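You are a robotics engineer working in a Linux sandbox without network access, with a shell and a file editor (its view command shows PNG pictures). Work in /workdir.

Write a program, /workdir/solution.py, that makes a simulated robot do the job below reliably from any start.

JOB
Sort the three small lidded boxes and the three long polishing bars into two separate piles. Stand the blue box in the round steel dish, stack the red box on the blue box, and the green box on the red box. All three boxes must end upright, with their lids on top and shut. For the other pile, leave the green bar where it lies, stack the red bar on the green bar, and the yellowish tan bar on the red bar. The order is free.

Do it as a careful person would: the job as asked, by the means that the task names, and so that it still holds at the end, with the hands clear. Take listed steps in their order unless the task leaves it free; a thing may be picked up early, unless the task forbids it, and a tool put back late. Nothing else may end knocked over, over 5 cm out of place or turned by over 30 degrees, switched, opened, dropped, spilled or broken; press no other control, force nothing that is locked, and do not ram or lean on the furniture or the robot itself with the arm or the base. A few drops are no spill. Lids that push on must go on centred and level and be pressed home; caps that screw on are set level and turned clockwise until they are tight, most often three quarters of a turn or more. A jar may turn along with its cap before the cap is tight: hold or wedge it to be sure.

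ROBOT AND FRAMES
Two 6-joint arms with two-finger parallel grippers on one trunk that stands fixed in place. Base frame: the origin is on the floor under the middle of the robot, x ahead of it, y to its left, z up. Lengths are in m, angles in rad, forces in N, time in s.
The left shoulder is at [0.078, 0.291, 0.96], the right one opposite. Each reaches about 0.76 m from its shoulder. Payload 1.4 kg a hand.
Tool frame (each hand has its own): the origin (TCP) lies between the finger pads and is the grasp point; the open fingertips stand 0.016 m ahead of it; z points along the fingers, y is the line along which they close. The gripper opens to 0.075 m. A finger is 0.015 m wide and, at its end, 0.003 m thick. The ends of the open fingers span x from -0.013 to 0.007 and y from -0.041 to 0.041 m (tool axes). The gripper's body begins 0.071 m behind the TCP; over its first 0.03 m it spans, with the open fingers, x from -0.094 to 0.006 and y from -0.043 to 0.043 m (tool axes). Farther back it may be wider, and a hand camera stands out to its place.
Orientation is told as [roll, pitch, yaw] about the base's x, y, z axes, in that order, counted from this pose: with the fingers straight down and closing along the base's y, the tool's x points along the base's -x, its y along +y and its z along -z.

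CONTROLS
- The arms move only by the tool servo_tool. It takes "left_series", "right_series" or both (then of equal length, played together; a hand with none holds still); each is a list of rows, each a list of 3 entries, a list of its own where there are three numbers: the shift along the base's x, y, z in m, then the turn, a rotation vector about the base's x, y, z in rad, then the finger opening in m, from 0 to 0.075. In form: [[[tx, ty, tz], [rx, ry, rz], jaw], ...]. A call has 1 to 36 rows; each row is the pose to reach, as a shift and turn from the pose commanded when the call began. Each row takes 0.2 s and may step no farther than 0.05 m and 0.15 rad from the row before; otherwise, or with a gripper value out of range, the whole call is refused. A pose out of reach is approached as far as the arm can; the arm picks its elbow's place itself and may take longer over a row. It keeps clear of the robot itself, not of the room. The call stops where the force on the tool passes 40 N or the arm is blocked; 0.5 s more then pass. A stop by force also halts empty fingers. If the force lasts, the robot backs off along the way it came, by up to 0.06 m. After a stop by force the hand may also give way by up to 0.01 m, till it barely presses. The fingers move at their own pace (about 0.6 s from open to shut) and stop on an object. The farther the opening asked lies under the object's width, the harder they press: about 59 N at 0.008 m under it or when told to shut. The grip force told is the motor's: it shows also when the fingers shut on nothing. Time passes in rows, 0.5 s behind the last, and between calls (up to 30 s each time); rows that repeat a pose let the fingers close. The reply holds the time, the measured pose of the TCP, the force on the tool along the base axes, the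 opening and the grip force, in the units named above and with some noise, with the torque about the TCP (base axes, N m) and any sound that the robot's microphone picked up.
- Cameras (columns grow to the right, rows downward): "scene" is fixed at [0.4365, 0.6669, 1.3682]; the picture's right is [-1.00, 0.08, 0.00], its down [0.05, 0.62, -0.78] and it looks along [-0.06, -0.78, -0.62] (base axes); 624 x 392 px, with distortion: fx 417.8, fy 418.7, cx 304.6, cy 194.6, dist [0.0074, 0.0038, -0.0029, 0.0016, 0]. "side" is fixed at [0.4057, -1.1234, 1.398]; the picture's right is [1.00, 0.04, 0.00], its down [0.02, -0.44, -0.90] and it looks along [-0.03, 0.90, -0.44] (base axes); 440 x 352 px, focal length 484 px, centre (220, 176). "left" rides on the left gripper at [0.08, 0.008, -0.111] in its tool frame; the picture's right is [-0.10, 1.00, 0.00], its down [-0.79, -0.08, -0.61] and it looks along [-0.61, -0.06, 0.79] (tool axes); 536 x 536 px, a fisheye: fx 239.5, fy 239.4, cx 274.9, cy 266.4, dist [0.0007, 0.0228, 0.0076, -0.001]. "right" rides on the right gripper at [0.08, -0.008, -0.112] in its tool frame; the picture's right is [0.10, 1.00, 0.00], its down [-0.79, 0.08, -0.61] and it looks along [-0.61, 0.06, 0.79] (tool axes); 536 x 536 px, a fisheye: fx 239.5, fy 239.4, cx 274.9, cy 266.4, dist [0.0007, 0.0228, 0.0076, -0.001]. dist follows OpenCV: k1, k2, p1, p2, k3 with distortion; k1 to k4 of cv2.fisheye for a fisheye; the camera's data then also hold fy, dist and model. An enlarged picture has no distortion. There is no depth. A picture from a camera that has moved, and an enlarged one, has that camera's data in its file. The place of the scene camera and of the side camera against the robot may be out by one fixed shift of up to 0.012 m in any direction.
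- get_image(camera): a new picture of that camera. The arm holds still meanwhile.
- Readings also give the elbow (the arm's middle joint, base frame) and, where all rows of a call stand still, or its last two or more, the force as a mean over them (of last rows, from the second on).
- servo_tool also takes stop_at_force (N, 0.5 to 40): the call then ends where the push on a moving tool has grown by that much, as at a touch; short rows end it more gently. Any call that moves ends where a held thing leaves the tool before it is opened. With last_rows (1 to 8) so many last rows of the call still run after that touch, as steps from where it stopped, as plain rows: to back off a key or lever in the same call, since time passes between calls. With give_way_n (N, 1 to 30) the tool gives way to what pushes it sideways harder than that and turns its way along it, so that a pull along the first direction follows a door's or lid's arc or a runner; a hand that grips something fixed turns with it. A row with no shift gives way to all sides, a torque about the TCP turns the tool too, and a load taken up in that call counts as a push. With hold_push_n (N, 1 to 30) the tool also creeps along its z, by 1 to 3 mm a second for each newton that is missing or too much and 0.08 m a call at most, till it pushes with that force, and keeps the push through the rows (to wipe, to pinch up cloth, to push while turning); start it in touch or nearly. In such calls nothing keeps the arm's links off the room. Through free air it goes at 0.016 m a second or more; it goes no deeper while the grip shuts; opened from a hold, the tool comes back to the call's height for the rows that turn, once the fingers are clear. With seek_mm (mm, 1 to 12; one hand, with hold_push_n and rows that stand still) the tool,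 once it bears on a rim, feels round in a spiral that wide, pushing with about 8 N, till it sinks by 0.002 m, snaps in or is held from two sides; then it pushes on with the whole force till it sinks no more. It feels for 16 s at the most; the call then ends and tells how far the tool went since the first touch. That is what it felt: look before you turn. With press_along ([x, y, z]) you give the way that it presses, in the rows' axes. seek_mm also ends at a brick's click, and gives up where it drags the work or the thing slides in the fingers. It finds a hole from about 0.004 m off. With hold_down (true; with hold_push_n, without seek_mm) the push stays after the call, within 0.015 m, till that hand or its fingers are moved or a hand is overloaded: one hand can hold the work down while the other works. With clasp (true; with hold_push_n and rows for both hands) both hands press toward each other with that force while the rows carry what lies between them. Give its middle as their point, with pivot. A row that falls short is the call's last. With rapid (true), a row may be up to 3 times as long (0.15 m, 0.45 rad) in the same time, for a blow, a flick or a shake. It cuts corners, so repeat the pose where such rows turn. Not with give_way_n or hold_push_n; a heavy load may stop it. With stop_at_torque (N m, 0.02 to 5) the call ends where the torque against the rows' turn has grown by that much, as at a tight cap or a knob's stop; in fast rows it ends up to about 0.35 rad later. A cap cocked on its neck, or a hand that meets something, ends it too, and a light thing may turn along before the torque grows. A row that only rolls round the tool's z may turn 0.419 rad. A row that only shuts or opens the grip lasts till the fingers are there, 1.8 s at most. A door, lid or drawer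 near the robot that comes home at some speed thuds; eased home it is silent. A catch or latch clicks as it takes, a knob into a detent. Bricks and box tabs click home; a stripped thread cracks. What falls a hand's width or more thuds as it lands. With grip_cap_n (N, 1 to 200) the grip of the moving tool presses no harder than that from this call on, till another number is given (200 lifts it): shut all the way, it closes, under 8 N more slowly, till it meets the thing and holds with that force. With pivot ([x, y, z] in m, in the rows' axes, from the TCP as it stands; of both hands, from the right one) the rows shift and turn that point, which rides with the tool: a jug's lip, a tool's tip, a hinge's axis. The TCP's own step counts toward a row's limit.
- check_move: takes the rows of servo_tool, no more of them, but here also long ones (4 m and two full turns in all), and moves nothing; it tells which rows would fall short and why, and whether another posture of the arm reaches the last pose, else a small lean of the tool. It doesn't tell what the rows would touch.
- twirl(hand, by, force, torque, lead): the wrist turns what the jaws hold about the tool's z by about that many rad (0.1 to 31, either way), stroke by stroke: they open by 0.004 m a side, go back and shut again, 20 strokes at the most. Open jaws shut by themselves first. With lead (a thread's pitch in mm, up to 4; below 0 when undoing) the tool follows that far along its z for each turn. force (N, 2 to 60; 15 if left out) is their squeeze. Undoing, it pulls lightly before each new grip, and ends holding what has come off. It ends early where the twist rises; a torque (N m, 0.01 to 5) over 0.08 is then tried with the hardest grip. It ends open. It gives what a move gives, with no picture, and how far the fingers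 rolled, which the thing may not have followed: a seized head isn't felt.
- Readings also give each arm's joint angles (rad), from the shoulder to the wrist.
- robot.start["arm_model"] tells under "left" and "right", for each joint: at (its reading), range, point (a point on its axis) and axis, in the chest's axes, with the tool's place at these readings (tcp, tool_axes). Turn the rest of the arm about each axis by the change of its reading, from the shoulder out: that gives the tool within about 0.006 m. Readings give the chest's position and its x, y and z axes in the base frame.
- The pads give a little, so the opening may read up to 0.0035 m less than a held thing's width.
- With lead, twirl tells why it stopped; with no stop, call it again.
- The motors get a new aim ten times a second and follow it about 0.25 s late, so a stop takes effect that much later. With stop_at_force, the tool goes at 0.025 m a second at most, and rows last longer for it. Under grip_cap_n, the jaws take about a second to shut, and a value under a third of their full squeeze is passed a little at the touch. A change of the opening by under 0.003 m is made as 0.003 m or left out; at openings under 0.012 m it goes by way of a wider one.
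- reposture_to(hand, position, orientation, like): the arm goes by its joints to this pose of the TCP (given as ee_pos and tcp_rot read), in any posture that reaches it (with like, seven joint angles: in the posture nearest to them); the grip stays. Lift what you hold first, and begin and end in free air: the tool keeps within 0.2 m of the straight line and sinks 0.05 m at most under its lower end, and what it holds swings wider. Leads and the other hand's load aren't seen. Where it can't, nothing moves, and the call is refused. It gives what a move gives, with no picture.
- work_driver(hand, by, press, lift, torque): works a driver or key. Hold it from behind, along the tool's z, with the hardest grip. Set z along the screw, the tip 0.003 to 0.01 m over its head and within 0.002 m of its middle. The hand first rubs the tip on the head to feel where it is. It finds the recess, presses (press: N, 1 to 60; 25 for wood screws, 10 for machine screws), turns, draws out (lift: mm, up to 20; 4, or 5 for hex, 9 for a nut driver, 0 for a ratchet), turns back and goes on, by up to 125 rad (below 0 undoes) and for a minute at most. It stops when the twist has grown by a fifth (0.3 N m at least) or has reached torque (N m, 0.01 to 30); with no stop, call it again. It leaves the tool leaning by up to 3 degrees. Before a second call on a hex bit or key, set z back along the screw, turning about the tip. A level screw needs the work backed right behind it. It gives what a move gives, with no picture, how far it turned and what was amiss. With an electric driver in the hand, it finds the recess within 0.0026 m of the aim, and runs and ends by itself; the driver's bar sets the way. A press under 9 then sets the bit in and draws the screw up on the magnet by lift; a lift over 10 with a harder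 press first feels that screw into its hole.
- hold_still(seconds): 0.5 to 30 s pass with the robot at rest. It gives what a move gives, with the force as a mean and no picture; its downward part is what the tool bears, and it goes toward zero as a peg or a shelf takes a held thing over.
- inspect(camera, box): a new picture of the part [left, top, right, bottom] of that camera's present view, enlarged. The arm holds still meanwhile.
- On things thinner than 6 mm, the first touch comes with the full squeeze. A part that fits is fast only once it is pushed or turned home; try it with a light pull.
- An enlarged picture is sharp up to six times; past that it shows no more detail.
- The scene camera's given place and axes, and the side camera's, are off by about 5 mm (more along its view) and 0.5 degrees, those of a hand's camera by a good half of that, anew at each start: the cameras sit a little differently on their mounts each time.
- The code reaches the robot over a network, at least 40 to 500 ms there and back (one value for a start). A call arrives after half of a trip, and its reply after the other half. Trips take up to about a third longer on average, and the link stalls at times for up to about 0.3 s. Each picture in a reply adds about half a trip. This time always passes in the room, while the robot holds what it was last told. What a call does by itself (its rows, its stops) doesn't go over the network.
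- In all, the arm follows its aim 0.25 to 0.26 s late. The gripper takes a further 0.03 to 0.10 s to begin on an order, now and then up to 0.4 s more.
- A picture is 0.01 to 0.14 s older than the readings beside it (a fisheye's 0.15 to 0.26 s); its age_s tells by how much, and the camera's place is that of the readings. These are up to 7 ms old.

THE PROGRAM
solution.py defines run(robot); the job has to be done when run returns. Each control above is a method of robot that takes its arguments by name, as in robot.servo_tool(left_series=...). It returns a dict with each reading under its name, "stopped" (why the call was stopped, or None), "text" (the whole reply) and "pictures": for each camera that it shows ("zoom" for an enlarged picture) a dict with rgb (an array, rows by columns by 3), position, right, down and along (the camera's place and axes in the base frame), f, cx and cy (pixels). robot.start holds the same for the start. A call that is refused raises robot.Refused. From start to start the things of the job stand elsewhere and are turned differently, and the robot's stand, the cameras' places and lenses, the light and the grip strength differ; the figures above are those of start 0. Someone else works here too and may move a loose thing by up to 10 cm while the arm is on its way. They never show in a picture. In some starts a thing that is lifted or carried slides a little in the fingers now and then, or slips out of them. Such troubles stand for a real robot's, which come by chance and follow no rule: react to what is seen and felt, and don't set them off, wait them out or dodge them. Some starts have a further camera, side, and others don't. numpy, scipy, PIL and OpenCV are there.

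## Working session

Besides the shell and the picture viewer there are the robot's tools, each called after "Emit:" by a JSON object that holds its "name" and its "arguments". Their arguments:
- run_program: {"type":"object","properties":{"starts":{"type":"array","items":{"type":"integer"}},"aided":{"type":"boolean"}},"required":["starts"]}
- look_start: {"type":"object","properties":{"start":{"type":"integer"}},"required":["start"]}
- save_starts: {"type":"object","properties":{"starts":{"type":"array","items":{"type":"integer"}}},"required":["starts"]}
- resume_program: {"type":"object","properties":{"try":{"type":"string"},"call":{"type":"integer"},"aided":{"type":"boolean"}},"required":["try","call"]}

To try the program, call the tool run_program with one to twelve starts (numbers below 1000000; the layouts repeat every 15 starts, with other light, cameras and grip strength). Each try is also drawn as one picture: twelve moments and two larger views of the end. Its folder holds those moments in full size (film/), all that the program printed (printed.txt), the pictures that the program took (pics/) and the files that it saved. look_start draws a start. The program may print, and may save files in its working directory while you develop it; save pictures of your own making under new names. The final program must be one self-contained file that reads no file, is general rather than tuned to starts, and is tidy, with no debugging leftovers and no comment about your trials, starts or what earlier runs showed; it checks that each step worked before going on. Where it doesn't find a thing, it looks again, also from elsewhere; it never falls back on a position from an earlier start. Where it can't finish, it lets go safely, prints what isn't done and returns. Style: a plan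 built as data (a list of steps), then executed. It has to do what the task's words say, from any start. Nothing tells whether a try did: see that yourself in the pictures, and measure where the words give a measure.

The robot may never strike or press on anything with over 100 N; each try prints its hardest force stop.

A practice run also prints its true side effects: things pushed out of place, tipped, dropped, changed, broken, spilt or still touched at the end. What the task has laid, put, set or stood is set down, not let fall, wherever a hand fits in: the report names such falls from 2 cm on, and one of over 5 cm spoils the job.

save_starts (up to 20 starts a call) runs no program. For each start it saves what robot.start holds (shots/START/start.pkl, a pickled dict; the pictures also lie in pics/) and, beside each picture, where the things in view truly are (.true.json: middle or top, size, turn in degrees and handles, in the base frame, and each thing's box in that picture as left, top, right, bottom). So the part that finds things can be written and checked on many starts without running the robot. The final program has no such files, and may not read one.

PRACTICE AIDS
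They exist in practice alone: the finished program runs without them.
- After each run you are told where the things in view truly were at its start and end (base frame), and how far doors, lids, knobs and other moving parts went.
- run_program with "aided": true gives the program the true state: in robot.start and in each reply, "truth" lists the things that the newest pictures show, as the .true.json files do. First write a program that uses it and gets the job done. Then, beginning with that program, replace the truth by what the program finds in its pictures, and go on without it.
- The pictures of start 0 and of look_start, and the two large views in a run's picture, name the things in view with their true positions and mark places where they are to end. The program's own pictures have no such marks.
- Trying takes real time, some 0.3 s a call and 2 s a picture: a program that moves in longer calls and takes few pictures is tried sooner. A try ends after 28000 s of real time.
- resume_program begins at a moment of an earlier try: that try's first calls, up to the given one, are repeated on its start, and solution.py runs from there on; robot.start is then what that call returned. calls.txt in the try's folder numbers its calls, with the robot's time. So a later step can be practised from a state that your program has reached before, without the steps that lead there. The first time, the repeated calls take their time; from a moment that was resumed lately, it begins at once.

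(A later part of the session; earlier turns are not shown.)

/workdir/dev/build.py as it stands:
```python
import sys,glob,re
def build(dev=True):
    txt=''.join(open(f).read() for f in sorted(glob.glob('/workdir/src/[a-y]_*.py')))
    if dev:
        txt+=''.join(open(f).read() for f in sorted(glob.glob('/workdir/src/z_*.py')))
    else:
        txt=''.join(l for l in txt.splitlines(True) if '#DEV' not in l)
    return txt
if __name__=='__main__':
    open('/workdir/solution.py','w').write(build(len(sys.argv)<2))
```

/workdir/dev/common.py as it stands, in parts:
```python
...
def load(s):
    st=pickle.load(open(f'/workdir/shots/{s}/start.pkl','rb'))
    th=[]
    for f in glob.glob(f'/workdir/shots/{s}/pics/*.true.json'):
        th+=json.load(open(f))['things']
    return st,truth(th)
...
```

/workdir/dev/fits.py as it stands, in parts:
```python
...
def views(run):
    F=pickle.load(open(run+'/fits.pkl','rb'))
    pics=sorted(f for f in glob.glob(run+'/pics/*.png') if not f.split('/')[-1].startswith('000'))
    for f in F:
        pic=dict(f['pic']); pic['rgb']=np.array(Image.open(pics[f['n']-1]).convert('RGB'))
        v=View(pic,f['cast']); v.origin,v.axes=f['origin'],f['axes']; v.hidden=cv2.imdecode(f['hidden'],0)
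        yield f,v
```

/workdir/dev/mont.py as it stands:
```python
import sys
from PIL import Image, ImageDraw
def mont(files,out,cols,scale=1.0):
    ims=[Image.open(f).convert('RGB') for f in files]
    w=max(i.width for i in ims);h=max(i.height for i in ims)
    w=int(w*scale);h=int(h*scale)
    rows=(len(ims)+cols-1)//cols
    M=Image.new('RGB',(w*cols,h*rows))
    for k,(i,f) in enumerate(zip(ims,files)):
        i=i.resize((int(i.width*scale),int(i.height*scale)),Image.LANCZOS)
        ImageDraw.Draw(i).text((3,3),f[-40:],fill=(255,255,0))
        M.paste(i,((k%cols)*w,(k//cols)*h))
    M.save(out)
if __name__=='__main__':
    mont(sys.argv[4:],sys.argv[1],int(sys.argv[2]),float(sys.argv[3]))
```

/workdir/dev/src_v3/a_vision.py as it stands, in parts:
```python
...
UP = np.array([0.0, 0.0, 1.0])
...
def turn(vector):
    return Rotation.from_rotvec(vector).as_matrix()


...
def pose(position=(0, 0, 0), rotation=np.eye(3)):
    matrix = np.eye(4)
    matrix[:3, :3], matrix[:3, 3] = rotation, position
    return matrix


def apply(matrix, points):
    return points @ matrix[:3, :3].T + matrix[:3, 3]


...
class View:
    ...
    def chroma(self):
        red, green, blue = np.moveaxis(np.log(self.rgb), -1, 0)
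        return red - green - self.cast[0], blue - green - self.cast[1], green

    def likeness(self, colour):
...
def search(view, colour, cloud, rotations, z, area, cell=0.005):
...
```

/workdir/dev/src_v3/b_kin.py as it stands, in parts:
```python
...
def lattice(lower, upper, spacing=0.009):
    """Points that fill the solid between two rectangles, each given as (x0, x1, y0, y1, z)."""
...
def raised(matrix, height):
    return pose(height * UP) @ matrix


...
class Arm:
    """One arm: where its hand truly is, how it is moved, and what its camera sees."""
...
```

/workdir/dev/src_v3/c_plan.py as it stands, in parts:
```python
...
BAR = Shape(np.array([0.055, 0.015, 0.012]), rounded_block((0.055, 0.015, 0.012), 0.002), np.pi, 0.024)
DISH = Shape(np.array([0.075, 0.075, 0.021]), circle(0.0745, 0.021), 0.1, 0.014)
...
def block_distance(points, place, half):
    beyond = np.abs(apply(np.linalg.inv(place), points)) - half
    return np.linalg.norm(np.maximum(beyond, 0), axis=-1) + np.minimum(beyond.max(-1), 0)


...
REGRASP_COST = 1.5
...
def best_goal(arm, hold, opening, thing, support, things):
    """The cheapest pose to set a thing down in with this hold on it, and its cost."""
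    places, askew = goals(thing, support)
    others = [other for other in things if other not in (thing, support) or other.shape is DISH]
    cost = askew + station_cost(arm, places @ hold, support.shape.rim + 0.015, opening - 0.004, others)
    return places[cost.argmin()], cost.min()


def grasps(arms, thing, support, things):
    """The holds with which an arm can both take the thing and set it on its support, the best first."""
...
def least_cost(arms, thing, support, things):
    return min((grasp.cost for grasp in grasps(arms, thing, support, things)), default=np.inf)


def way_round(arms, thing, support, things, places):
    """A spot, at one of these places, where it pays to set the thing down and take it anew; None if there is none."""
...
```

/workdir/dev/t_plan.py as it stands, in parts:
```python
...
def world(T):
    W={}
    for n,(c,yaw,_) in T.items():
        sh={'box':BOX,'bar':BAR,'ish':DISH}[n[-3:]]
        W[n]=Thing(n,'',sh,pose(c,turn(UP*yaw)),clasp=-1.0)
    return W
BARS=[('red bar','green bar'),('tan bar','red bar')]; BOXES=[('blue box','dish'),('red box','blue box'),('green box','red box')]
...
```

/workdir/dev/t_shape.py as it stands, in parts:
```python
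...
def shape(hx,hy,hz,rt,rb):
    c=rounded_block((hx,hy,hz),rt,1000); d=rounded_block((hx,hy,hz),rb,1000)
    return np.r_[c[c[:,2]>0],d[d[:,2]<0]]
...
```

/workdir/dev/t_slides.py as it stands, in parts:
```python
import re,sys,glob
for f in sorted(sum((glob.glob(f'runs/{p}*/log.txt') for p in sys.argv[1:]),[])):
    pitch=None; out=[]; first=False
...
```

```bash
cd /workdir; grep -H "placed\|camera not\|TROUBLE\|measure failed\|measure hidden" runs/019_*/log.txt | sed 's/runs\/019_//; s/\/log.txt//' | cut -c1-130 | awk '{k=$1; sub(/:.*/,"",k); if(k!=p){printf "\n%s: ",k; p=k}; $1="";$2=""; printf "%s;",$0}'; echo; grep -v neighbour runs/019_start45/log.txt | grep -A32 "grasp.*" | sed -n '/measure red box/,/placed red box/p' | cut -c1-175 | head -50
```

```text
start23:   placed red bar [0.6 0.9];  placed tan bar [0.3 0.7];  placed blue box [1.7 2.1];  placed red box [1.8 6.3];  placed green box [6.2 3.5];
start33:   placed red bar [0.7 0.4];  placed tan bar [4.1 1.3];  placed blue box [8.2 2.3];  placed red box [6.7 6.9];  placed green box [5.1 5.6];
start34:   placed red bar [2.3 1.3];  placed tan bar [0.2 0.4];  placed blue box [1.2 3.2];  placed red box [0.9 2.8];  placed green box [3. 0.5];
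start35:   placed red bar [2.2 1.9];  measure hidden red bar 0.225;  placed tan bar [0.6 0.1];  placed blue box [1.5 1.3];  placed red box [2.1 4.8];  placed green box [1. 2.];
start37:   placed red bar [1.6 1.7];  placed tan bar [1. 3.4];  measure failed blue box 0.16666666666666666 1.0 0.999999854878931 -0.00042713214377509967;  TROUBLE lost sight of the blue box;  placed blue box [0.2 0.1];  placed red box [2.8 3.4];  placed green box [1.1 0.6];
start38:   placed red bar [1.1 0.2];  placed tan bar [0.6 0.2];  placed blue box [6.2 1.6];  measure failed red box 0.0 1.0 0.9999999999999999 0.0;  TROUBLE lost sight of the red box;  placed red box [4.3 2.2];  placed green box [7.3 2.2];
start4:   placed red bar [1.2 0.1];  placed tan bar [0.6 5. ];  measure failed blue box 0.008333333333333333 1.0 0.999999983834535 -0.00044340743683646267;  TROUBLE lost sight of the blue box;  placed blue box [0.4 2.2];  placed red box [5.7 2.3];  placed green box [1.1 2.8];
start40:   placed red bar [2.8 0.7];  placed tan bar [0.7 2.6];  measure failed blue box 0.0 1.0 1.0 0.0;  TROUBLE lost sight of the blue box;  placed blue box [1. 0.7];  placed red box [4.7 3. ];  placed green box [4. 4.6];
start43:   placed red bar [1.5 0.8];  placed tan bar [1.5 1. ];  placed blue box [1.6 0.9];  placed red box [2.4 2.3];  placed green box [4.8 0.3];
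start44:   placed red bar [0.2 1. ];  placed tan bar [0.9 1.7];  placed blue box [1.3 2.8];  placed red box [5.1 2.1];  placed green box [2.7 9.7];
start45:   placed red bar [3.1 2.6];  placed tan bar [0.9 2.7];  placed blue box [0.8 1. ];  placed red box [5.2 0.3];  placed green box [3.6 1.2];
start46:   placed red bar [3.4 0.6];  placed tan bar [0.9 2.8];  placed blue box [0.3 3.3];  placed red box [2.9 1.2];  measure failed green box 0.016666666666666666 1.0 0.9999999691943917 -0.0010479887390415499;  TROUBLE lost sight of the green box;  placed green box [3.5 0.3];
[204 #46] measure red box [0.4219 0.1044] yaw 65 q 1.00 share 1.00 lean [-1.3  2.9  0.7] sag -5.3 err [-2.1 -4.6  0. ] yaw -2.0
[204 #46] grasp left pitch 35 cost 0.31 clasp 0.57 [-0.001  0.001 -0.001] [ 0.03 -0.08  1.56]
[204 #46] travel left [0.42  0.101 0.866] merit 0.000 cruise 0.867
[213 #47] locate red box [((0.88), ([0.411, 0.097])), ((0.05), ([0.4  , 0.064])), ((0.01), ([0.388, 0.084]))]
[213 #48] measure red box [0.4168 0.105 ] yaw 67 q 1.00 share 1.00 lean [-0.  -2.5 -0.1] sag 2.3 err [-7.2 -4.   0. ] yaw -0.1
[213 #48] grasp left pitch 35 cost 0.24 clasp 3.57 [-0.005  0.001 -0.008] [-0.08  0.06  0.03]
[217 #49] measure red box [0.4191 0.1065] yaw 67 q 1.00 share 1.00 lean [ 0.  -3.6 -0.1] sag 2.5 err [-4.9 -2.5  0. ] yaw 0.0
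[217 #49]   off [ 1.1  2.1 -0.3] [-0.7  0.7 -0.1]
[220 #50] measure red box [0.4187 0.1057] yaw 67 q 1.00 share 1.00 lean [ 0.1 -4.9 -0.2] sag 2.9 err [-5.3 -3.3  0. ] yaw 0.4
[220 #50]   off [ 0.5 -1.5 -0. ] [-1.   0.4  0.2]
[223 #51] hold red box q 0.99 ends 1.00 change(tool) [-0.5  0.8 -1.7] [0.  1.3 0.4] y -0.2 err [-4.8 -3.3  1.2] tilt 1.4 true (1, -0.0)
[223 #51] travel left [0.554 0.02  0.874] merit 0.000 cruise 0.871
[226 #52] hold red box q 1.00 ends 1.00 change(tool) [ 0.1  0.1 -0. ] [-0.2 -0.  -0.1] y -0.2 err [-4.5 -2.9  1. ] tilt 1.3 true (1, -0.0)
[230 #53] hold red box q 0.99 ends 1.00 change(tool) [-0.   0.1  0.1] [-0.5  0.  -0.3] y -0.1 err [-0.2 -2.9  3.9] tilt 1.1 true (3, -0.0)
[236 #54] locate blue box [((0.48), ([0.591, 0.051])), ((0.03), ([0.651, 0.028])), ((0.02), ([0.652, 0.024]))]
[236 #55] hold red box q 0.99 ends 0.97 change(tool) [ 0.  -0.2 -0. ] [ 1.  -0.1  0.3] y -0.3 err [ 0.9 -3.5  8.4] tilt 0.6 true (4, -0.0)
[236 #55] measure blue box [0.5857 0.0542] yaw 152 q 0.55 share 0.88 lean [-0.4 -2.3  0.1] sag -5.4 err [ 7.7 -8.8  0. ] yaw -0.0
[242 #56] hold red box q 1.00 ends 1.00 change(tool) [-0.1  0.1  0.2] [-0.  -0.  -0.1] y -0.2 err [ 1.3 -3.4  0.4] tilt 0.4 true (2, -0.0)
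[242 #56] measure blue box [0.5838 0.0566] yaw 152 q 0.78 share 0.68 lean [-0.4 -2.3  0.1] sag -4.6 err [ 5.8 -6.4  0. ] yaw -0.1
[242 #56]   off [-0.5  3.6 -0.1] [ 0.2 -0.4  0.1]
[246 #57] hold red box q 0.99 ends 1.00 change(tool) [-0.1 -0.1  0.1] [ 0.3 -0.2  0.1] y -0.3 err [ 2.6 -1.8  2.2] tilt 0.5 true (2, -0.0)
[246 #57] measure blue box [0.5851 0.0582] yaw 152 q 0.80 share 0.67 lean [-0.3 -2.3  0.1] sag -5.0 err [ 7.1 -4.8  0. ] yaw -0.1
[246 #57]   off [0.5 1.1 0.2] [0.4 0.3 0.1]
[249 #57]   touch -4.0000000000000036 [ 1.7 -0.7  0.6] [-9.8, 3.1, 2.5] 
[254 #58] placed red box [5.2 0.3]
[254 #58] measure red box [0.5898 0.056 ] yaw -28 q 1.00 share 1.00 lean [-0.7  0.1  0.4] sag -7.8 err [ 3.8 -4.   0. ] yaw -1.9
[254 #58] travel left [0.527 0.273 0.866] merit 0.000 cruise 0.896
[260 #59] locate green box [((0.91), ([0.528, 0.281]))]
[260 #60] measure green box [0.5273 0.2808] yaw 3 q 1.00 share 1.00 lean [-0.5  0.4  0.3] sag -4.6 err [4.3 0.8 0. ] yaw -2.5
[260 #60] grasp left pitch 40 cost 0.23 clasp 3.00 [-0.003  0.008 -0.002] [-0. -0.  0.]
[263 #61] measure green box [0.5267 0.282 ] yaw 3 q 1.00 share 1.00 lean [-0.6  0.2  0.3] sag -4.3 err [3.7 2.  0. ] yaw -2.4
[263 #61]   off [-0.6  1.3 -0.1] [0.2 0.  0.1]
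[267 #62] measure green box [0.526  0.2798] yaw 2 q 0.93 share 1.00 lean [-0.6 -0.2  0.3] sag -3.7 err [ 3.  -0.2  0. ] yaw -3.0
[267 #62]   off [-0.5 -1.3  0.1] [-0.1  0.3 -0.5]
[271 #63] hold green box q 0.93 ends 0.84 change(tool) [-0.   0.9 -0.7] [-0.4  0.9 -0.2] y -0.4 err [ 2.6 -0.2  1. ] tilt 1.3 true (0, -0.0)
[271 #63] travel left [0.609 0.098 0.911] merit 0.000 cruise 0.901
[274 #64] hold green box q 0.97 ends 0.92 change(tool) [-0.  -0.   0.1] [ 0.2 -0.   0.2] y -0.5 err [ 3.  -0.3  1.1] tilt 1.4 true (1, -0.0)
[276 #65] hold green box q 0.96 ends 0.89 change(tool) [ 0.1  0.1 -0.2] [-0.3  0.2 -0.3] y -0.4 err [ 2.7 -1.7  1.2] tilt 1.3 true (0, 0.0)
[279 #66] hold green box q 0.95 ends 0.92 change(tool) [-0.  -0.1 -0. ] [0.2 0.1 0.2] y -0.5 err [ 2.2 -3.2  1.7] tilt 1.1 true (1, 0.0)
[282 #67] locate red box [((0.91), ([0.59 , 0.055])), ((0.09), ([0.712, 0.102])), ((0.05), ([0.598, 0.016]))]
[282 #68] hold green box q 0.96 ends 0.92 change(tool) [-0.   0.1  0.1] [-0.   0.1 -0.3] y -0.4 err [ 1.6 -3.3  3.5] tilt 0.5 true (0, 0.0)
[282 #68] measure red box [0.5881 0.0559] yaw -29 q 0.99 share 1.00 lean [-0.1  0.5 -0.1] sag -8.4 err [ 2.1 -4.1  0. ] yaw -2.8
[286 #69] hold green box q 0.93 ends 0.92 change(tool) [-0.1  0.2  0. ] [-0.3 -0.  -0.2] y -0.2 err [ 1.9 -4.1 -1.9] tilt 0.5 true (2, 0.0)
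[286 #69] measure red box [0.5884 0.0548] yaw -28 q 1.00 share 0.72 lean [-0.2  0.5 -0. ] sag -7.4 err [ 2.4 -5.2  0. ] yaw -2.2
[286 #69]   off [ 0.  -2.2 -1.6] [-0.5  0.3  0.1]
[289 #69]   touch -4.0000000000000036 [ 0.9 -1.2 -0.3] [0.2, 0.0, 2.4] 
[294 #70] placed green box [3.6 1.2]
[294 #70] measure green box [0.5921 0.0542] yaw -29 q 1.00 share 1.00 lean [-0.5  0.4  0.3] sag -8.2 err [ 4.1 -3.8  0. ] yaw -1.5
[294 #70] travel left [0.132 0.56  0.97 ] merit 0.000 cruise 0.950
[306 #71] check green box [((0.62), ([-15.,  -2.,  -4.]))]
```

```bash
cd /workdir; ls runs/019_start45 | grep -v fit_ ; ls runs/019_start45/pics | tail -5; cat dev/fits.py; cat dev/t_slides.py
```

```text
calls.pkl
calls.txt
film
film.png
fits.pkl
log.txt
moves.txt
pics
printed.txt
solution.py
228_zoom.png
233_zoom.json
233_zoom.png
234_zoom.json
234_zoom.png
import sys,time,types,pickle,glob; sys.path[:0]=['dev','src']
from common import *
from build import build
from PIL import Image
exec(build())
def views(run):
    F=pickle.load(open(run+'/fits.pkl','rb'))
    pics=sorted(f for f in glob.glob(run+'/pics/*.png') if not f.split('/')[-1].startswith('000'))
    for f in F:
        pic=dict(f['pic']); pic['rgb']=np.array(Image.open(pics[f['n']-1]).convert('RGB'))
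        v=View(pic,f['cast']); v.origin,v.axes=f['origin'],f['axes']; v.hidden=cv2.imdecode(f['hidden'],0)
        yield f,v
import re,sys,glob
for f in sorted(sum((glob.glob(f'runs/{p}*/log.txt') for p in sys.argv[1:]),[])):
    pitch=None; out=[]; first=False
    for l in open(f):
        m=re.search(r'grasp \w+ pitch (\d+)',l)
        if m: pitch=m.group(1); first=True
        m=re.search(r'hold (\w+ \w+) q ([\d.]+) ends (\S+) change\(tool\) \[(.*?)\] \[(.*?)\]',l)
        if m:
            sh=[float(x) for x in m.group(4).split()]; tw=[float(x) for x in m.group(5).split()]
            if abs(tw[1])>2.2 or abs(sh[0])>2.2 or abs(sh[2])>2.2:
                t=re.search(r'true (.*)',l)
                out.append('%s p%s%s x%.0f z%.0f r%.0f %s'%(m.group(1),pitch,'*' if first else '',sh[0],sh[2],tw[1],t.group(1) if t else ''))
            first=False
    if out: print(f.split('/')[1],' | '.join(out))
```

```bash
cd /workdir; cat > dev/t_place.py <<'E'
import re,sys,glob,pickle,numpy as np
rows=[]
SUP={'red box':'blue box','green box':'red box','blue box':'dish','red bar':'green bar','tan bar':'red bar'}
def vec(s): return np.array([float(x) for x in s.split()])
for f in sorted(sum((glob.glob(f'runs/{p}*/log.txt') for p in sys.argv[1:]),[])):
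    d=f[:-8]
    try: F=pickle.load(open(d+'/fits.pkl','rb')); C=pickle.load(open(d+'/calls.pkl','rb'))
    except Exception: continue
    byn={x['n']:x for x in F}
    hold=meas=touch=None
    for l in open(f):
        m=re.search(r'grasp (\w+) pitch (\d+)',l)
        if m: pitch=int(m.group(2))
        m=re.search(r'#(\d+)\] hold (\w+ \w+).* err \[(.*?)\]',l)
        if m: hold=(m.group(2),vec(m.group(3)),int(m.group(1)))
        m=re.search(r'#(\d+)\] measure (dish|\w+ \w+) \[.* q (\S+) share (\S+).* err \[(.*?)\]',l)
        if m and not touch: meas=(m.group(2),vec(m.group(5)),float(m.group(3)),float(m.group(4)))
        m=re.search(r'touch \S+ \[(.*?)\]',l)
        if m and not touch: touch=[vec(m.group(1))]
        m=re.search(r'#(\d+)\] placed (\w+ \w+)',l)
        if m and touch and hold:
            name=m.group(2); T=byn[int(m.group(1))]['truth']
            if name in T and SUP[name] in T and meas[0]==SUP[name]:
                off=(T[name][0]-T[SUP[name]][0])*1000
                ax=byn[hold[2]]['axes']; o=byn[hold[2]]['origin']
                fw=(T[name][0]-o)*[1,1,0]; fw/=np.linalg.norm(fw); B=np.array([fw,np.cross([0,0,1],fw),[0,0,1]])
                e=meas[1]-hold[1]
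                rows.append((name,pitch,B@off,B@e,B@touch[0],d[5:],meas[2],meas[3]))
            touch=None
for name in SUP:
    R=[r for r in rows if r[0]==name]
    print(name,len(R))
    for lab,k in (('true off',2),('meas err',3),('landing',4)):
        a=np.array([r[k] for r in R]); print('  ',lab,'mean',a.mean(0).round(1),'sd',a.std(0).round(1),'max',np.abs(a).max(0).round(1))
    a=np.array([r[2]-r[3]-r[4] for r in R]); print('   rest mean',a.mean(0).round(1)[:2],'sd',a.std(0).round(1)[:2])
for r in rows:
    if np.hypot(*r[2][:2])>5.5: print(r[5],r[0],r[1],r[2].round(1),r[3].round(1),r[4].round(1),r[6:])
E
python dev/t_place.py 018 019
```

```text
red box 23
   true off mean [ 2.6  0.5 37. ] sd [2.4 1.9 0. ] max [ 8.4  4.8 37. ]
   meas err mean [ 1.4 -0.1 -0.3] sd [1.4 0.8 1.1] max [5.4 1.5 2.7]
   landing mean [0.7 0.2 1. ] sd [1.6 1.1 0.6] max [5.5 2.9 2.1]
   rest mean [0.5 0.4] sd [1.3 1.8]
green box 23
   true off mean [ 1.8 -0.1 37. ] sd [2.2 1.5 0. ] max [ 6.   3.6 37. ]
   meas err mean [ 0.2 -0.1  0.8] sd [1.5 0.8 2. ] max [5.8 2.8 7.6]
   landing mean [ 1.3  0.  -0.2] sd [1.5 1.3 1.6] max [4.9 2.8 6.6]
   rest mean [0.3 0.1] sd [1.2 1.3]
blue box 24
   true off mean [-1.2 -0.3 14. ] sd [2.  1.3 0.1] max [ 5.2  3.1 14.5]
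   meas err mean [-2.1  0.   3.1] sd [1.1 0.5 0.9] max [5.  0.9 5.3]
   landing mean [ 0.3  0.  -1.2] sd [1.3 0.7 1.1] max [4.2 2.  3.4]
   rest mean [ 0.6 -0.4] sd [1.2 1.5]
red bar 24
   true off mean [-1.6 -0.4 24. ] sd [1.3 0.9 0. ] max [ 4.1  3.2 24. ]
   meas err mean [-1.  -0.2  0.2] sd [0.7 0.6 1. ] max [2.9 2.1 2. ]
   landing mean [-0.8 -0.2 -0.9] sd [1.2 0.8 0.7] max [3.7 1.5 2.7]
   rest mean [ 0.2 -0.1] sd [1.1 0.9]
tan bar 24
   true off mean [ 1.9  0.2 24. ] sd [2.4 1.5 0. ] max [ 5.5  3.5 24. ]
   meas err mean [ 2.4  0.1 -4.2] sd [1.3 0.9 1.2] max [5.6 1.8 6.3]
   landing mean [-0.3  0.1  4. ] sd [1.3 0.9 1.2] max [3.1 2.  6. ]
   rest mean [-0.3  0. ] sd [1.1 1.1]
018_start23 tan bar 35 [ 5.5  1.3 24. ] [ 4.2  1.5 -5.5] [0.8 0.5 4.2] (0.73, 0.4)
019_start23 red box 40 [ 6.6  0.5 37. ] [2.7 0.9 0.4] [ 1.9 -1.   0.7] (0.77, 0.64)
019_start23 green box 40 [ 6.   0.7 37. ] [ 0.9 -0.5  0.9] [ 4.  -0.2  0.3] (1.0, 0.72)
019_start33 blue box 35 [ 5.2 -2.  14. ] [-2.4 -0.2  3.5] [ 4.2 -1.1  1.1] (0.8, 0.81)
019_start33 red box 30 [ 6.1  3.8 37. ] [ 0.3 -1.1 -0.2] [5.5 0.8 1.8] (0.77, 0.62)
019_start38 tan bar 35 [ 5.5  1.1 24. ] [ 5.6 -0.8 -6.3] [1.9 0.1 4. ] (0.71, 0.4)
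019_start45 red box 35 [ 8.4  1.5 37. ] [ 5.4 -0.3 -2.2] [1.8 0.3 0.6] (0.8, 0.67)
```

```bash
cd /workdir; cat dev/t_plan.py; echo ------; cat dev/t_moved.py; echo -----; cat dev/common.py; cat dev/sub.py
```

```text
import sys,time,types; sys.path[:0]=['dev','src']
from common import *
from build import build
exec(build())
def world(T):
    W={}
    for n,(c,yaw,_) in T.items():
        sh={'box':BOX,'bar':BAR,'ish':DISH}[n[-3:]]
        W[n]=Thing(n,'',sh,pose(c,turn(UP*yaw)),clasp=-1.0)
    return W
BARS=[('red bar','green bar'),('tan bar','red bar')]; BOXES=[('blue box','dish'),('red box','blue box'),('green box','red box')]
if __name__=='__main__':
  for s in range(15):
    st,T=load(s); rb=types.SimpleNamespace(start=st); arms=[Arm(rb,'left'),Arm(rb,'right')]
    for order in (BARS+BOXES,):
        W=world(T); out=[]
        for a,b in order:
            t0=time.time()
            G=grasps(arms,W[a],W[b],list(W.values()))
            if not G:
                out.append(a+' NONE'); W[a].pose=goals(W[a],W[b])[0][0]; W[a].on=W[b]; continue
            g=G[0]; P,c=best_goal(g.arm,g.hold,g.opening,W[a],W[b],list(W.values()))
            pitch=np.degrees(np.arccos(-g.hold[2,2])); q=abs(g.hold[1,1])>.5
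            W[a].pose=P; W[a].on=W[b]; per=np.degrees(W[b].shape.period)
            ask=(np.degrees(W[a].yaw-W[b].yaw)+per/2)%per-per/2
            out.append('%s %s p%2.0f%s a%3.0f c%.1f/%.1f'%(a,g.arm.name[0],pitch,'C' if q and 'box' in a else ' ',ask,g.cost-c,c))
        print(s,' | '.join(out), '%.1fs'%(time.time()-t0))
------
exec(open('dev/t_plan.py').read().split("if __name__")[0])
rng=np.random.default_rng(0)
tot=0; bad=[]; dear=0
for s in range(15):
    st,T=load(s); rb=types.SimpleNamespace(start=st); arms=[Arm(rb,'left'),Arm(rb,'right')]
    W=world(T)
    for a,b in BARS+BOXES:
        if a in ('blue box','red box'):
            home=W[a].pose.copy(); n=0; nb=0
            while n<14:
                r,an=rng.uniform(0.05,0.1),rng.uniform(0,6.3)
                W[a].pose=pose(home[:3,3]+[r*np.cos(an),r*np.sin(an),0],turn(rng.uniform(-.5,.5)*UP)@home[:3,:3])
                c=W[a].cloud
                if W[a].pose[0,3]<0.26 or min(o.distance(c).min() for o in W.values() if o is not W[a])<0.012 or apart(W[a].pose,W['dish'].pose)<0.1: continue
                n+=1; tot+=1
                G=grasps(arms,W[a],W[b],list(W.values()))
                if not G:
                    take=any(np.isfinite(station_cost(arm,(W[a].pose@h)[None],0.065,o,[t for t in W.values() if t is not W[a]])[0]) for arm in arms for h,o,_ in holds(W[a]))
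                    bad.append((s,a,W[a].pose[:2,3].round(2).tolist(),'takeable' if take else 'stuck'))
                elif G[0].cost>3: dear+=1
            W[a].pose=home
        G=grasps(arms,W[a],W[b],list(W.values())); g=G[0]
        W[a].pose=best_goal(g.arm,g.hold,g.opening,W[a],W[b],list(W.values()))[0]; W[a].on=W[b]
print(tot,len(bad),dear)
for b in bad: print(b)
-----
import json,pickle,glob,os,sys
import numpy as np, cv2
def load(s):
    st=pickle.load(open(f'/workdir/shots/{s}/start.pkl','rb'))
    th=[]
    for f in glob.glob(f'/workdir/shots/{s}/pics/*.true.json'):
        th+=json.load(open(f))['things']
    return st,truth(th)
def truth(th):
    T={}
    for t in th:
        n=t['name']
        if n.endswith('bar'):
            T[('green' if 'green' in n else 'red' if 'red' in n else 'tan')+' bar']=(np.array(t['centre']),np.radians(t['yaw']+90),t['tilt'])
        elif n=='steel parts dish': T['dish']=(np.array(t['centre']),0,t['tilt'])
        elif n.endswith('box lid'):
            bs=[b for b in th if b['name']=='ring box']
            if not bs: continue
            b=min(bs,key=lambda b:np.linalg.norm(np.array(b['centre'])+[0,0,.021]-t['centre']))
            T[n.split()[0]+' box']=((np.array(t['centre'])*22+np.array(b['centre'])*20)/42,np.radians(b['yaw']),b['tilt'])
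    return T
def project(p,X):
    X=np.atleast_2d(X)-p['position']; R=np.array([p['right'],p['down'],p['along']]); c=X@R.T
    K=np.array([[p['f'],0,p['cx']],[0,p.get('fy',p['f']),p['cy']],[0,0,1]])
    if p.get('model')=='fisheye':
        return cv2.fisheye.projectPoints(c[None],np.zeros(3),np.zeros(3),K,np.array(p['dist'],float))[0][0]
    return cv2.projectPoints(c,np.zeros(3),np.zeros(3),K,np.array(p.get('dist',np.zeros(5)),float))[0][:,0]
def sub(f,a,b,n=1):
    f={'V':'src/a_vision.py','K':'src/b_kin.py','P':'src/c_plan.py','J':'src/d_job.py','Z':'src/z_dev.py'}.get(f,f)
    t=open(f).read(); assert t.count(a)>=1,(f,a); assert n==0 or t.count(a)==n,(f,a,t.count(a)); open(f,'w').write(t.replace(a,b))
```

```bash
cd /workdir; cat > dev/t_random.py <<'E'
exec(open('dev/t_plan.py').read().split("if __name__")[0])
import itertools
def gap(a,b):
    if a.shape is DISH: a,b=b,a
    pts=apply(a.pose,lattice((-a.shape.half[0],a.shape.half[0],-a.shape.half[1],a.shape.half[1],0),(-a.shape.half[0],a.shape.half[0],-a.shape.half[1],a.shape.half[1],0.001),0.004))
    if b.shape is DISH: return np.linalg.norm(pts[:,:2]-b.pose[:2,3],axis=1).min()-0.075
    pts[:,2]=b.pose[2,3]
    return block_distance(pts,b.pose,b.shape.half).min()
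L=[load(s) for s in range(15)]
if len(sys.argv)<2:
    for s,(st,T) in enumerate(L):
        W=world(T); g=sorted((round(gap(W[a],W[b])*1000),a,b) for a,b in itertools.combinations(W,2))
        print(s,g[:3])
    for n in L[0][1]:
        P=np.array([T[n][0][:2] for _,T in L]); print(n,P.min(0).round(3),P.max(0).round(3))
    sys.exit()
rng=np.random.default_rng(int(sys.argv[1])); N=int(sys.argv[2]); stuck=0; relay=0; dear=0
for k in range(N):
    s=rng.integers(15); st,T=L[s]; rb=types.SimpleNamespace(start=st); arms=[Arm(rb,'left'),Arm(rb,'right')]
    while True:
        W=world(T)
        for n,t in W.items():
            j=0.02 if t.shape is DISH else 0.045
            p=t.pose[:3,3]+[*rng.uniform(-j,j,2),0]
            p[0]=min(p[0],0.585 if t.shape is DISH else 0.575)
            t.pose=pose(p,turn(rng.uniform(0,6.3)*UP))
        if min(gap(W[a],W[b]) for a,b in itertools.combinations(W,2))>0.02 and min(t.pose[0,3] for t in W.values())>0.28: break
    first=[t.pose for t in W.values()]; start={n:(t.pose[:2,3].round(3).tolist(),round(np.degrees(t.yaw))) for n,t in W.items()}
    todo=[list(BARS),list(BOXES)]; notes=[]
    while any(todo):
        for pile in todo:
            if not pile: continue
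            a,b=pile[0]; th=list(W.values())
            c=least_cost(arms,W[a],W[b],th)
            if c>REGRASP_COST:
                spot=way_round(arms,W[a],W[b],th,first+[W[a].pose])
                if spot:
                    W[a].pose=raised(spot.pose,W[a].shape.half[2]); relay+=1
            G=grasps(arms,W[a],W[b],th)
            if G:
                g=G[0]; W[a].pose=best_goal(g.arm,g.hold,g.opening,W[a],W[b],th)[0]; W[a].on=W[b]; pile.pop(0)
                per=W[b].shape.period; ask=np.degrees((W[a].yaw-W[b].yaw+per/2)%per-per/2)
                if g.cost>3.5 or (W[a].shape is BAR and abs(ask)>5): notes.append('%s c%.1f ask %.0f'%(a,g.cost,ask))
                break
        else:
            stuck+=1; print('STUCK',s,[p[0] for p in todo if p],start); break
    if notes: dear+=1; print(s,notes)
print('N',N,'stuck',stuck,'relay',relay,'dear',dear)
E
python dev/t_random.py; (timeout 550 python dev/t_random.py 1 60 > /tmp/r1.txt & timeout 550 python dev/t_random.py 2 60 > /tmp/r2.txt; wait); cat /tmp/r1.txt /tmp/r2.txt
```

```text
0 [(33, 'blue box', 'red box'), (45, 'blue box', 'red bar'), (59, 'dish', 'red box')]
1 [(32, 'red bar', 'tan bar'), (37, 'dish', 'green bar'), (40, 'blue box', 'red box')]
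2 [(20, 'green bar', 'tan bar'), (29, 'dish', 'red box'), (38, 'red bar', 'tan bar')]
3 [(39, 'red bar', 'green bar'), (39, 'red box', 'green box'), (44, 'blue box', 'red bar')]
4 [(16, 'red bar', 'tan bar'), (32, 'blue box', 'red bar'), (34, 'dish', 'red box')]
5 [(45, 'dish', 'green box'), (61, 'dish', 'red box'), (64, 'blue box', 'red box')]
6 [(17, 'red bar', 'green bar'), (46, 'dish', 'green bar'), (50, 'red box', 'green box')]
7 [(24, 'red box', 'green box'), (38, 'green bar', 'tan bar'), (44, 'red bar', 'green bar')]
8 [(35, 'blue box', 'red bar'), (43, 'red bar', 'tan bar'), (51, 'green bar', 'tan bar')]
9 [(26, 'dish', 'red box'), (29, 'blue box', 'red bar'), (60, 'red bar', 'tan bar')]
10 [(15, 'red bar', 'green bar'), (39, 'blue box', 'red box'), (45, 'dish', 'green bar')]
11 [(16, 'blue box', 'red box'), (17, 'red bar', 'tan bar'), (32, 'red bar', 'green bar')]
12 [(21, 'red bar', 'green bar'), (22, 'blue box', 'red box'), (42, 'dish', 'red box')]
13 [(41, 'blue box', 'red bar'), (49, 'red box', 'green box'), (51, 'red bar', 'green bar')]
14 [(39, 'dish', 'red box'), (39, 'red bar', 'green bar'), (43, 'blue box', 'red bar')]
dish [ 0.448 -0.01 ] [0.582 0.125]
blue box [ 0.289 -0.115] [0.409 0.074]
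red box [0.321 0.029] [0.498 0.256]
red bar [ 0.296 -0.229] [ 0.468 -0.05 ]
green bar [ 0.475 -0.245] [ 0.571 -0.043]
tan bar [ 0.288 -0.383] [ 0.519 -0.115]
green box [0.379 0.164] [0.558 0.353]
4 ['red bar c2.1 ask -45']
STUCK 1 [('tan bar', 'red bar')] {'dish': ([0.515, 0.096], 88), 'blue box': ([0.365, 0.008], 124), 'red box': ([0.383, 0.184], 31), 'red bar': ([0.37, -0.095], 19), 'green bar': ([0.509, -0.021], 173), 'tan bar': ([0.551, -0.136], 110), 'green box': ([0.377, 0.31], -6)}
4 ['red bar c1.2 ask -15']
5 ['red bar c1.6 ask -30']
12 ['red bar c1.0 ask 15']
0 ['red bar c1.4 ask -30']
N 60 stuck 1 relay 0 dear 5
1 ['tan bar c0.9 ask 15']
4 ['red bar c1.8 ask -15']
2 ['red bar c1.0 ask 15']
1 ['tan bar c1.6 ask 30']
4 ['tan bar c0.9 ask 15']
4 ['red bar c3.1 ask 45']
0 ['tan bar c0.9 ask 15']
10 ['red bar c1.3 ask 15']
N 60 stuck 0 relay 4 dear 8
```

```bash
cd /workdir; cat > dev/t_q.py <<'E'
import re,sys,glob,collections,numpy as np
Q=collections.defaultdict(list)
for f in sorted(sum((glob.glob(f'runs/{p}*/log.txt') for p in sys.argv[1:]),[])):
    held=None; placed=set()
    for l in open(f):
        m=re.search(r'#(\d+)\] hold (\w+ \w+) q (\S+) ends (\S+)',l)
        if m: held=(m.group(2),m.group(1)); Q['hold '+m.group(2)].append((float(m.group(3)),f[5:-8],m.group(1)))
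        if m and 'box' in m.group(2): Q['ends '+m.group(2)].append((float(m.group(4)),f[5:-8],m.group(1)))
        m=re.search(r'placed (\w+ \w+)',l)
        if m: placed.add(m.group(1))
        m=re.search(r'#(\d+)\] measure (dish|\w+ \w+) \[.* q (\S+) share (\S+)',l)
        if m:
            k=m.group(2)+(' under load' if held and held[1]==m.group(1) else ' placed' if m.group(2) in placed else '')
            Q[k].append((float(m.group(3)),f[5:-8],m.group(1)))
        m=re.search(r'#(\d+)\] (survey|locate|check) (dish|\w+ \w+) \[\(\((\S+)\),',l)
        if m: Q[m.group(2)+' '+m.group(3)].append((float(m.group(4)),f[5:-8],m.group(1)))
for k in sorted(Q):
    v=sorted(Q[k]); print('%-22s n%4d med %.2f low '%(k,len(v),v[len(v)//2][0]),' '.join('%.2f(%s#%s)'%(a,b.replace('_start','/'),c) for a,b,c in v[:4]))
E
python dev/t_q.py 019
```

```text
blue box               n  58 med 1.00 low  0.94(019/37#41) 0.95(019/37#32) 0.95(019/40#40) 0.95(019/46#38)
blue box placed        n  12 med 0.89 low  0.78(019/38#48) 0.81(019/35#45) 0.82(019/33#44) 0.82(019/43#41)
blue box under load    n  30 med 0.79 low  0.55(019/45#55) 0.60(019/37#58) 0.67(019/35#59) 0.67(019/37#61)
check green box        n  12 med 0.90 low  0.51(019/33#73) 0.62(019/45#71) 0.77(019/40#72) 0.83(019/37#76)
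check tan bar          n  12 med 0.87 low  0.62(019/44#67) 0.65(019/4#82) 0.80(019/40#72) 0.84(019/43#69)
dish                   n  12 med 0.72 low  0.63(019/44#31) 0.65(019/45#33) 0.66(019/37#30) 0.66(019/4#37)
dish under load        n  25 med 0.79 low  0.64(019/38#47) 0.69(019/38#46) 0.71(019/23#47) 0.71(019/44#42)
ends blue box          n  71 med 1.00 low  0.86(019/38#46) 0.88(019/23#42) 0.89(019/23#41) 0.89(019/38#42)
ends green box         n  79 med 1.00 low  0.78(019/23#72) 0.81(019/37#69) 0.82(019/35#65) 0.83(019/23#76)
ends red box           n  69 med 1.00 low  0.62(019/34#57) 0.62(019/4#64) 0.69(019/46#52) 0.85(019/23#59)
green bar              n  12 med 1.00 low  1.00(019/23#5) 1.00(019/33#5) 1.00(019/34#5) 1.00(019/35#5)
green bar under load   n  32 med 1.00 low  0.99(019/34#16) 0.99(019/4#15) 1.00(019/23#14) 1.00(019/23#15)
green box              n  46 med 1.00 low  0.93(019/35#64) 0.93(019/45#62) 0.94(019/33#62) 0.94(019/44#58)
green box placed       n  12 med 1.00 low  0.99(019/23#79) 1.00(019/33#72) 1.00(019/34#75) 1.00(019/35#72)
hold blue box          n  71 med 0.97 low  0.82(019/40#47) 0.84(019/38#47) 0.85(019/38#46) 0.88(019/37#48)
hold green box         n  79 med 0.96 low  0.87(019/35#65) 0.91(019/35#70) 0.91(019/35#71) 0.92(019/23#72)
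hold red bar           n  66 med 0.99 low  0.87(019/40#13) 0.91(019/43#11) 0.91(019/46#12) 0.93(019/44#14)
hold red box           n  69 med 0.97 low  0.86(019/34#57) 0.89(019/35#56) 0.89(019/4#64) 0.89(019/40#57)
hold tan bar           n  70 med 0.90 low  0.79(019/45#30) 0.80(019/37#23) 0.83(019/37#25) 0.86(019/34#29)
locate blue box        n  42 med 0.92 low  0.33(019/37#57) 0.48(019/45#54) 0.49(019/23#58) 0.50(019/38#64)
locate dish            n  24 med 0.69 low  0.57(019/38#45) 0.57(019/45#32) 0.58(019/4#36) 0.60(019/34#35)
locate green bar       n  24 med 0.97 low  0.83(019/37#4) 0.92(019/34#15) 0.93(019/4#14) 0.94(019/33#13)
locate green box       n  18 med 0.91 low  0.73(019/38#69) 0.77(019/23#63) 0.79(019/38#71) 0.80(019/23#65)
locate red bar         n  29 med 0.93 low  0.81(019/34#6) 0.85(019/45#28) 0.86(019/33#25) 0.87(019/37#24)
locate red box         n  31 med 0.94 low  0.67(019/37#71) 0.75(019/43#65) 0.81(019/38#51) 0.85(019/44#63)
locate tan bar         n  12 med 0.95 low  0.71(019/33#18) 0.80(019/44#19) 0.81(019/37#16) 0.86(019/45#20)
red bar                n  41 med 1.00 low  0.99(019/33#7) 0.99(019/34#11) 0.99(019/34#7) 0.99(019/4#8)
red bar placed         n  12 med 1.00 low  1.00(019/23#16) 1.00(019/33#17) 1.00(019/34#18) 1.00(019/35#17)
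red bar under load     n  31 med 0.99 low  0.70(019/23#28) 0.71(019/38#29) 0.72(019/23#27) 0.74(019/38#28)
red box                n  44 med 1.00 low  0.94(019/40#52) 0.94(019/46#50) 0.96(019/33#50) 0.97(019/37#53)
red box placed         n  12 med 1.00 low  0.87(019/40#59) 0.93(019/37#62) 1.00(019/23#62) 1.00(019/33#58)
red box under load     n  31 med 1.00 low  0.66(019/37#72) 0.73(019/37#73) 0.73(019/37#74) 0.92(019/43#66)
survey blue box        n  12 med 0.78 low  0.60(019/23#3) 0.60(019/4#3) 0.61(019/33#3) 0.67(019/37#3)
survey dish            n  12 med 0.82 low  0.69(019/38#3) 0.74(019/44#3) 0.75(019/4#3) 0.76(019/35#3)
survey green bar       n  12 med 0.98 low  0.90(019/40#3) 0.96(019/34#3) 0.97(019/23#3) 0.97(019/43#3)
survey green box       n  12 med 0.84 low  0.32(019/34#3) 0.69(019/40#3) 0.75(019/23#3) 0.80(019/38#3)
survey red bar         n  12 med 0.78 low  0.25(019/40#3) 0.59(019/23#3) 0.65(019/38#3) 0.66(019/4#3)
survey red box         n  12 med 0.83 low  0.57(019/45#3) 0.71(019/35#3) 0.74(019/4#3) 0.76(019/46#3)
survey tan bar         n  12 med 0.87 low  0.65(019/40#3) 0.71(019/33#3) 0.82(019/43#3) 0.82(019/44#3)
tan bar                n  42 med 1.00 low  0.93(019/40#20) 0.94(019/35#21) 0.96(019/33#21) 0.96(019/34#23)
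tan bar placed         n  12 med 1.00 low  0.96(019/37#28) 1.00(019/23#29) 1.00(019/33#28) 1.00(019/34#34)
```

```bash
cd /workdir; python dev/mont.py view/m1.png 3 0.8 $(ls runs/019_start45/fit_055_*blue* | tail -1) $(ls runs/019_start37/fit_058_*blue* | tail -1) $(ls runs/019_start37/fit_072_*red* | tail -1) $(ls runs/019_start23/fit_028_*red* | tail -1) $(ls runs/019_start34/fit_057_*red* | head -1) $(ls runs/019_start44/fit_031_*bright* | tail -1); python -c "
from PIL import Image; print(Image.open('view/m1.png').size)"
```

```text
(1284, 856)
```

View /workdir/view/m1.png

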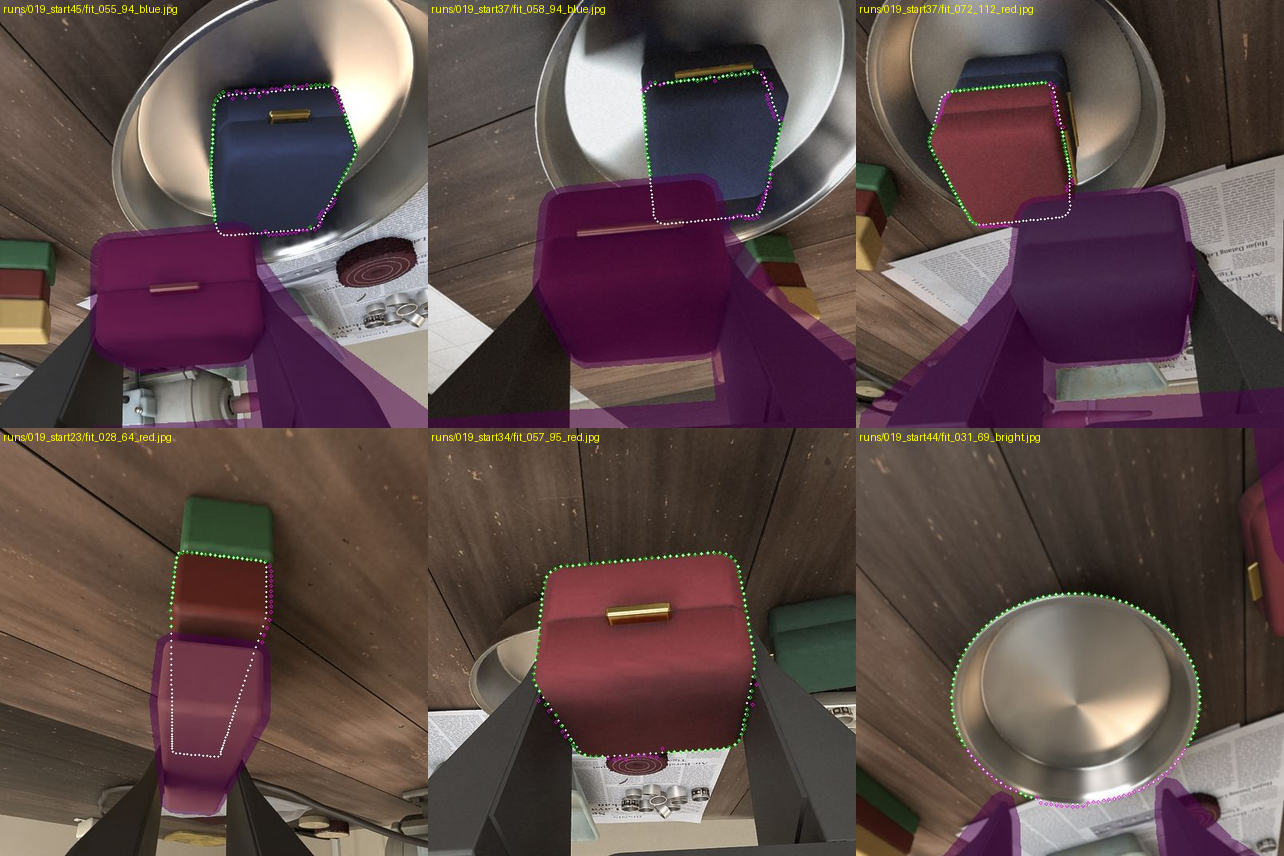

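```bash
cd /workdir; grep -v neighbour runs/019_start37/log.txt | sed -n '/#49\]/,/#62\] measure/p' | grep -v "hold\|travel" | cut -c1-160; cat > dev/t_map.py <<'E'
exec(open('dev/fits.py').read())
out=[]
for spec in sys.argv[2:]:
    run,n,col=spec.split(':')
    for f,v in views('runs/'+run):
        if f['n']==int(n) and f['colour']==col: last=(f,v)
    f,v=last
    m=np.nan_to_num(v.likeness(col),nan=.5); u,vv,l=v.chroma(); w=0.87*u+vv
    g=lambda a:np.repeat(np.uint8(np.clip(a,0,1)*255)[...,None],3,2)
    out.append(np.hstack([np.uint8(255*(v.picture['rgb']/255.)**.6),g(m),g(w+.3),g((vv-u)+.3)]))
Image.fromarray(np.vstack([cv2.resize(o,(1600,400)) for o in out])).save(sys.argv[1])
E
python dev/t_map.py view/m2.png 019_start37:58:blue 019_start45:55:blue 019_start35:59:blue
```

```text
[227 #49] placed blue box [0.2 0.1]
[227 #49] measure blue box [0.4731 0.0578] yaw 165 q 0.97 share 1.00 lean [ 1.1 -0.3  0.2] sag 0.9 err [1.1 2.3 0. ] yaw -0.8
[234 #50] locate red box [((0.9), ([0.336, 0.186])), ((0.0), ([0.494, 0.199])), ((0.0), ([0.404, 0.334]))]
[234 #51] measure red box [0.3381 0.187 ] yaw 37 q 1.00 share 1.00 lean [ 1.8 -0.4 -0.1] sag 1.2 err [2.1 3.  0. ] yaw 0.2
[234 #51] grasp left pitch 20 cost 0.01 clasp 3.00 [-0.001  0.002 -0.   ] [0.   0.01 0.01]
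[239 #52] measure red box [0.3378 0.1871] yaw 37 q 1.00 share 1.00 lean [ 1.8 -0.5 -0. ] sag 1.7 err [1.8 3.1 0. ] yaw 0.2
[239 #52]   off [-0.   0.8  0.3] [ 0.  -0.2  0.2]
[242 #53] measure red box [0.3371 0.1869] yaw 37 q 0.97 share 1.00 lean [ 1.7 -1.1 -0. ] sag 2.6 err [1.1 2.9 0. ] yaw -0.2
[242 #53]   off [ 0.2 -1.1 -0.4] [-0.7  0.2 -0.7]
[263 #57] locate blue box [((0.33), ([0.464, 0.041])), ((0.02), ([0.475, 0.012])), ((0.02), ([0.437, 0.05 ]))]
[263 #58] measure blue box [0.4631 0.0435] yaw 167 q 0.60 share 0.74 lean [ 2.4 -1.2 -0.3] sag 2.5 err [ -8.9 -11.9   0. ] yaw 0.8
[267 #59] locate blue box [((0.51), ([0.467, 0.054])), ((0.0), ([ 0.429, -0.011])), ((0.0), ([ 0.378, -0.001]))]
[267 #60] measure blue box [0.4708 0.0557] yaw 166 q 0.83 share 0.94 lean [0.7 0.  0.4] sag 3.0 err [-1.2  0.2  0. ] yaw -0.1
[274 #61] measure blue box [0.4705 0.0547] yaw 166 q 0.67 share 0.53 lean [0.7 0.  0.4] sag 2.9 err [-1.5 -0.7  0. ] yaw -0.3
[274 #61]   off [-1.2 -0.8 -0.5] [ 0.3 -0.4  0.1]
[278 #61]   touch -4.0000000000000036 [-2.5  1.6  1.9] [2.4, -0.6, 6.9] 
[283 #62] placed red box [2.8 3.4]
[283 #62] measure red box [0.4687 0.0587] yaw -104 q 0.93 share 1.00 lean [-0.4 -1.1  0.8] sag 0.5 err [0.7 0.7 0. ] yaw -0.6
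```

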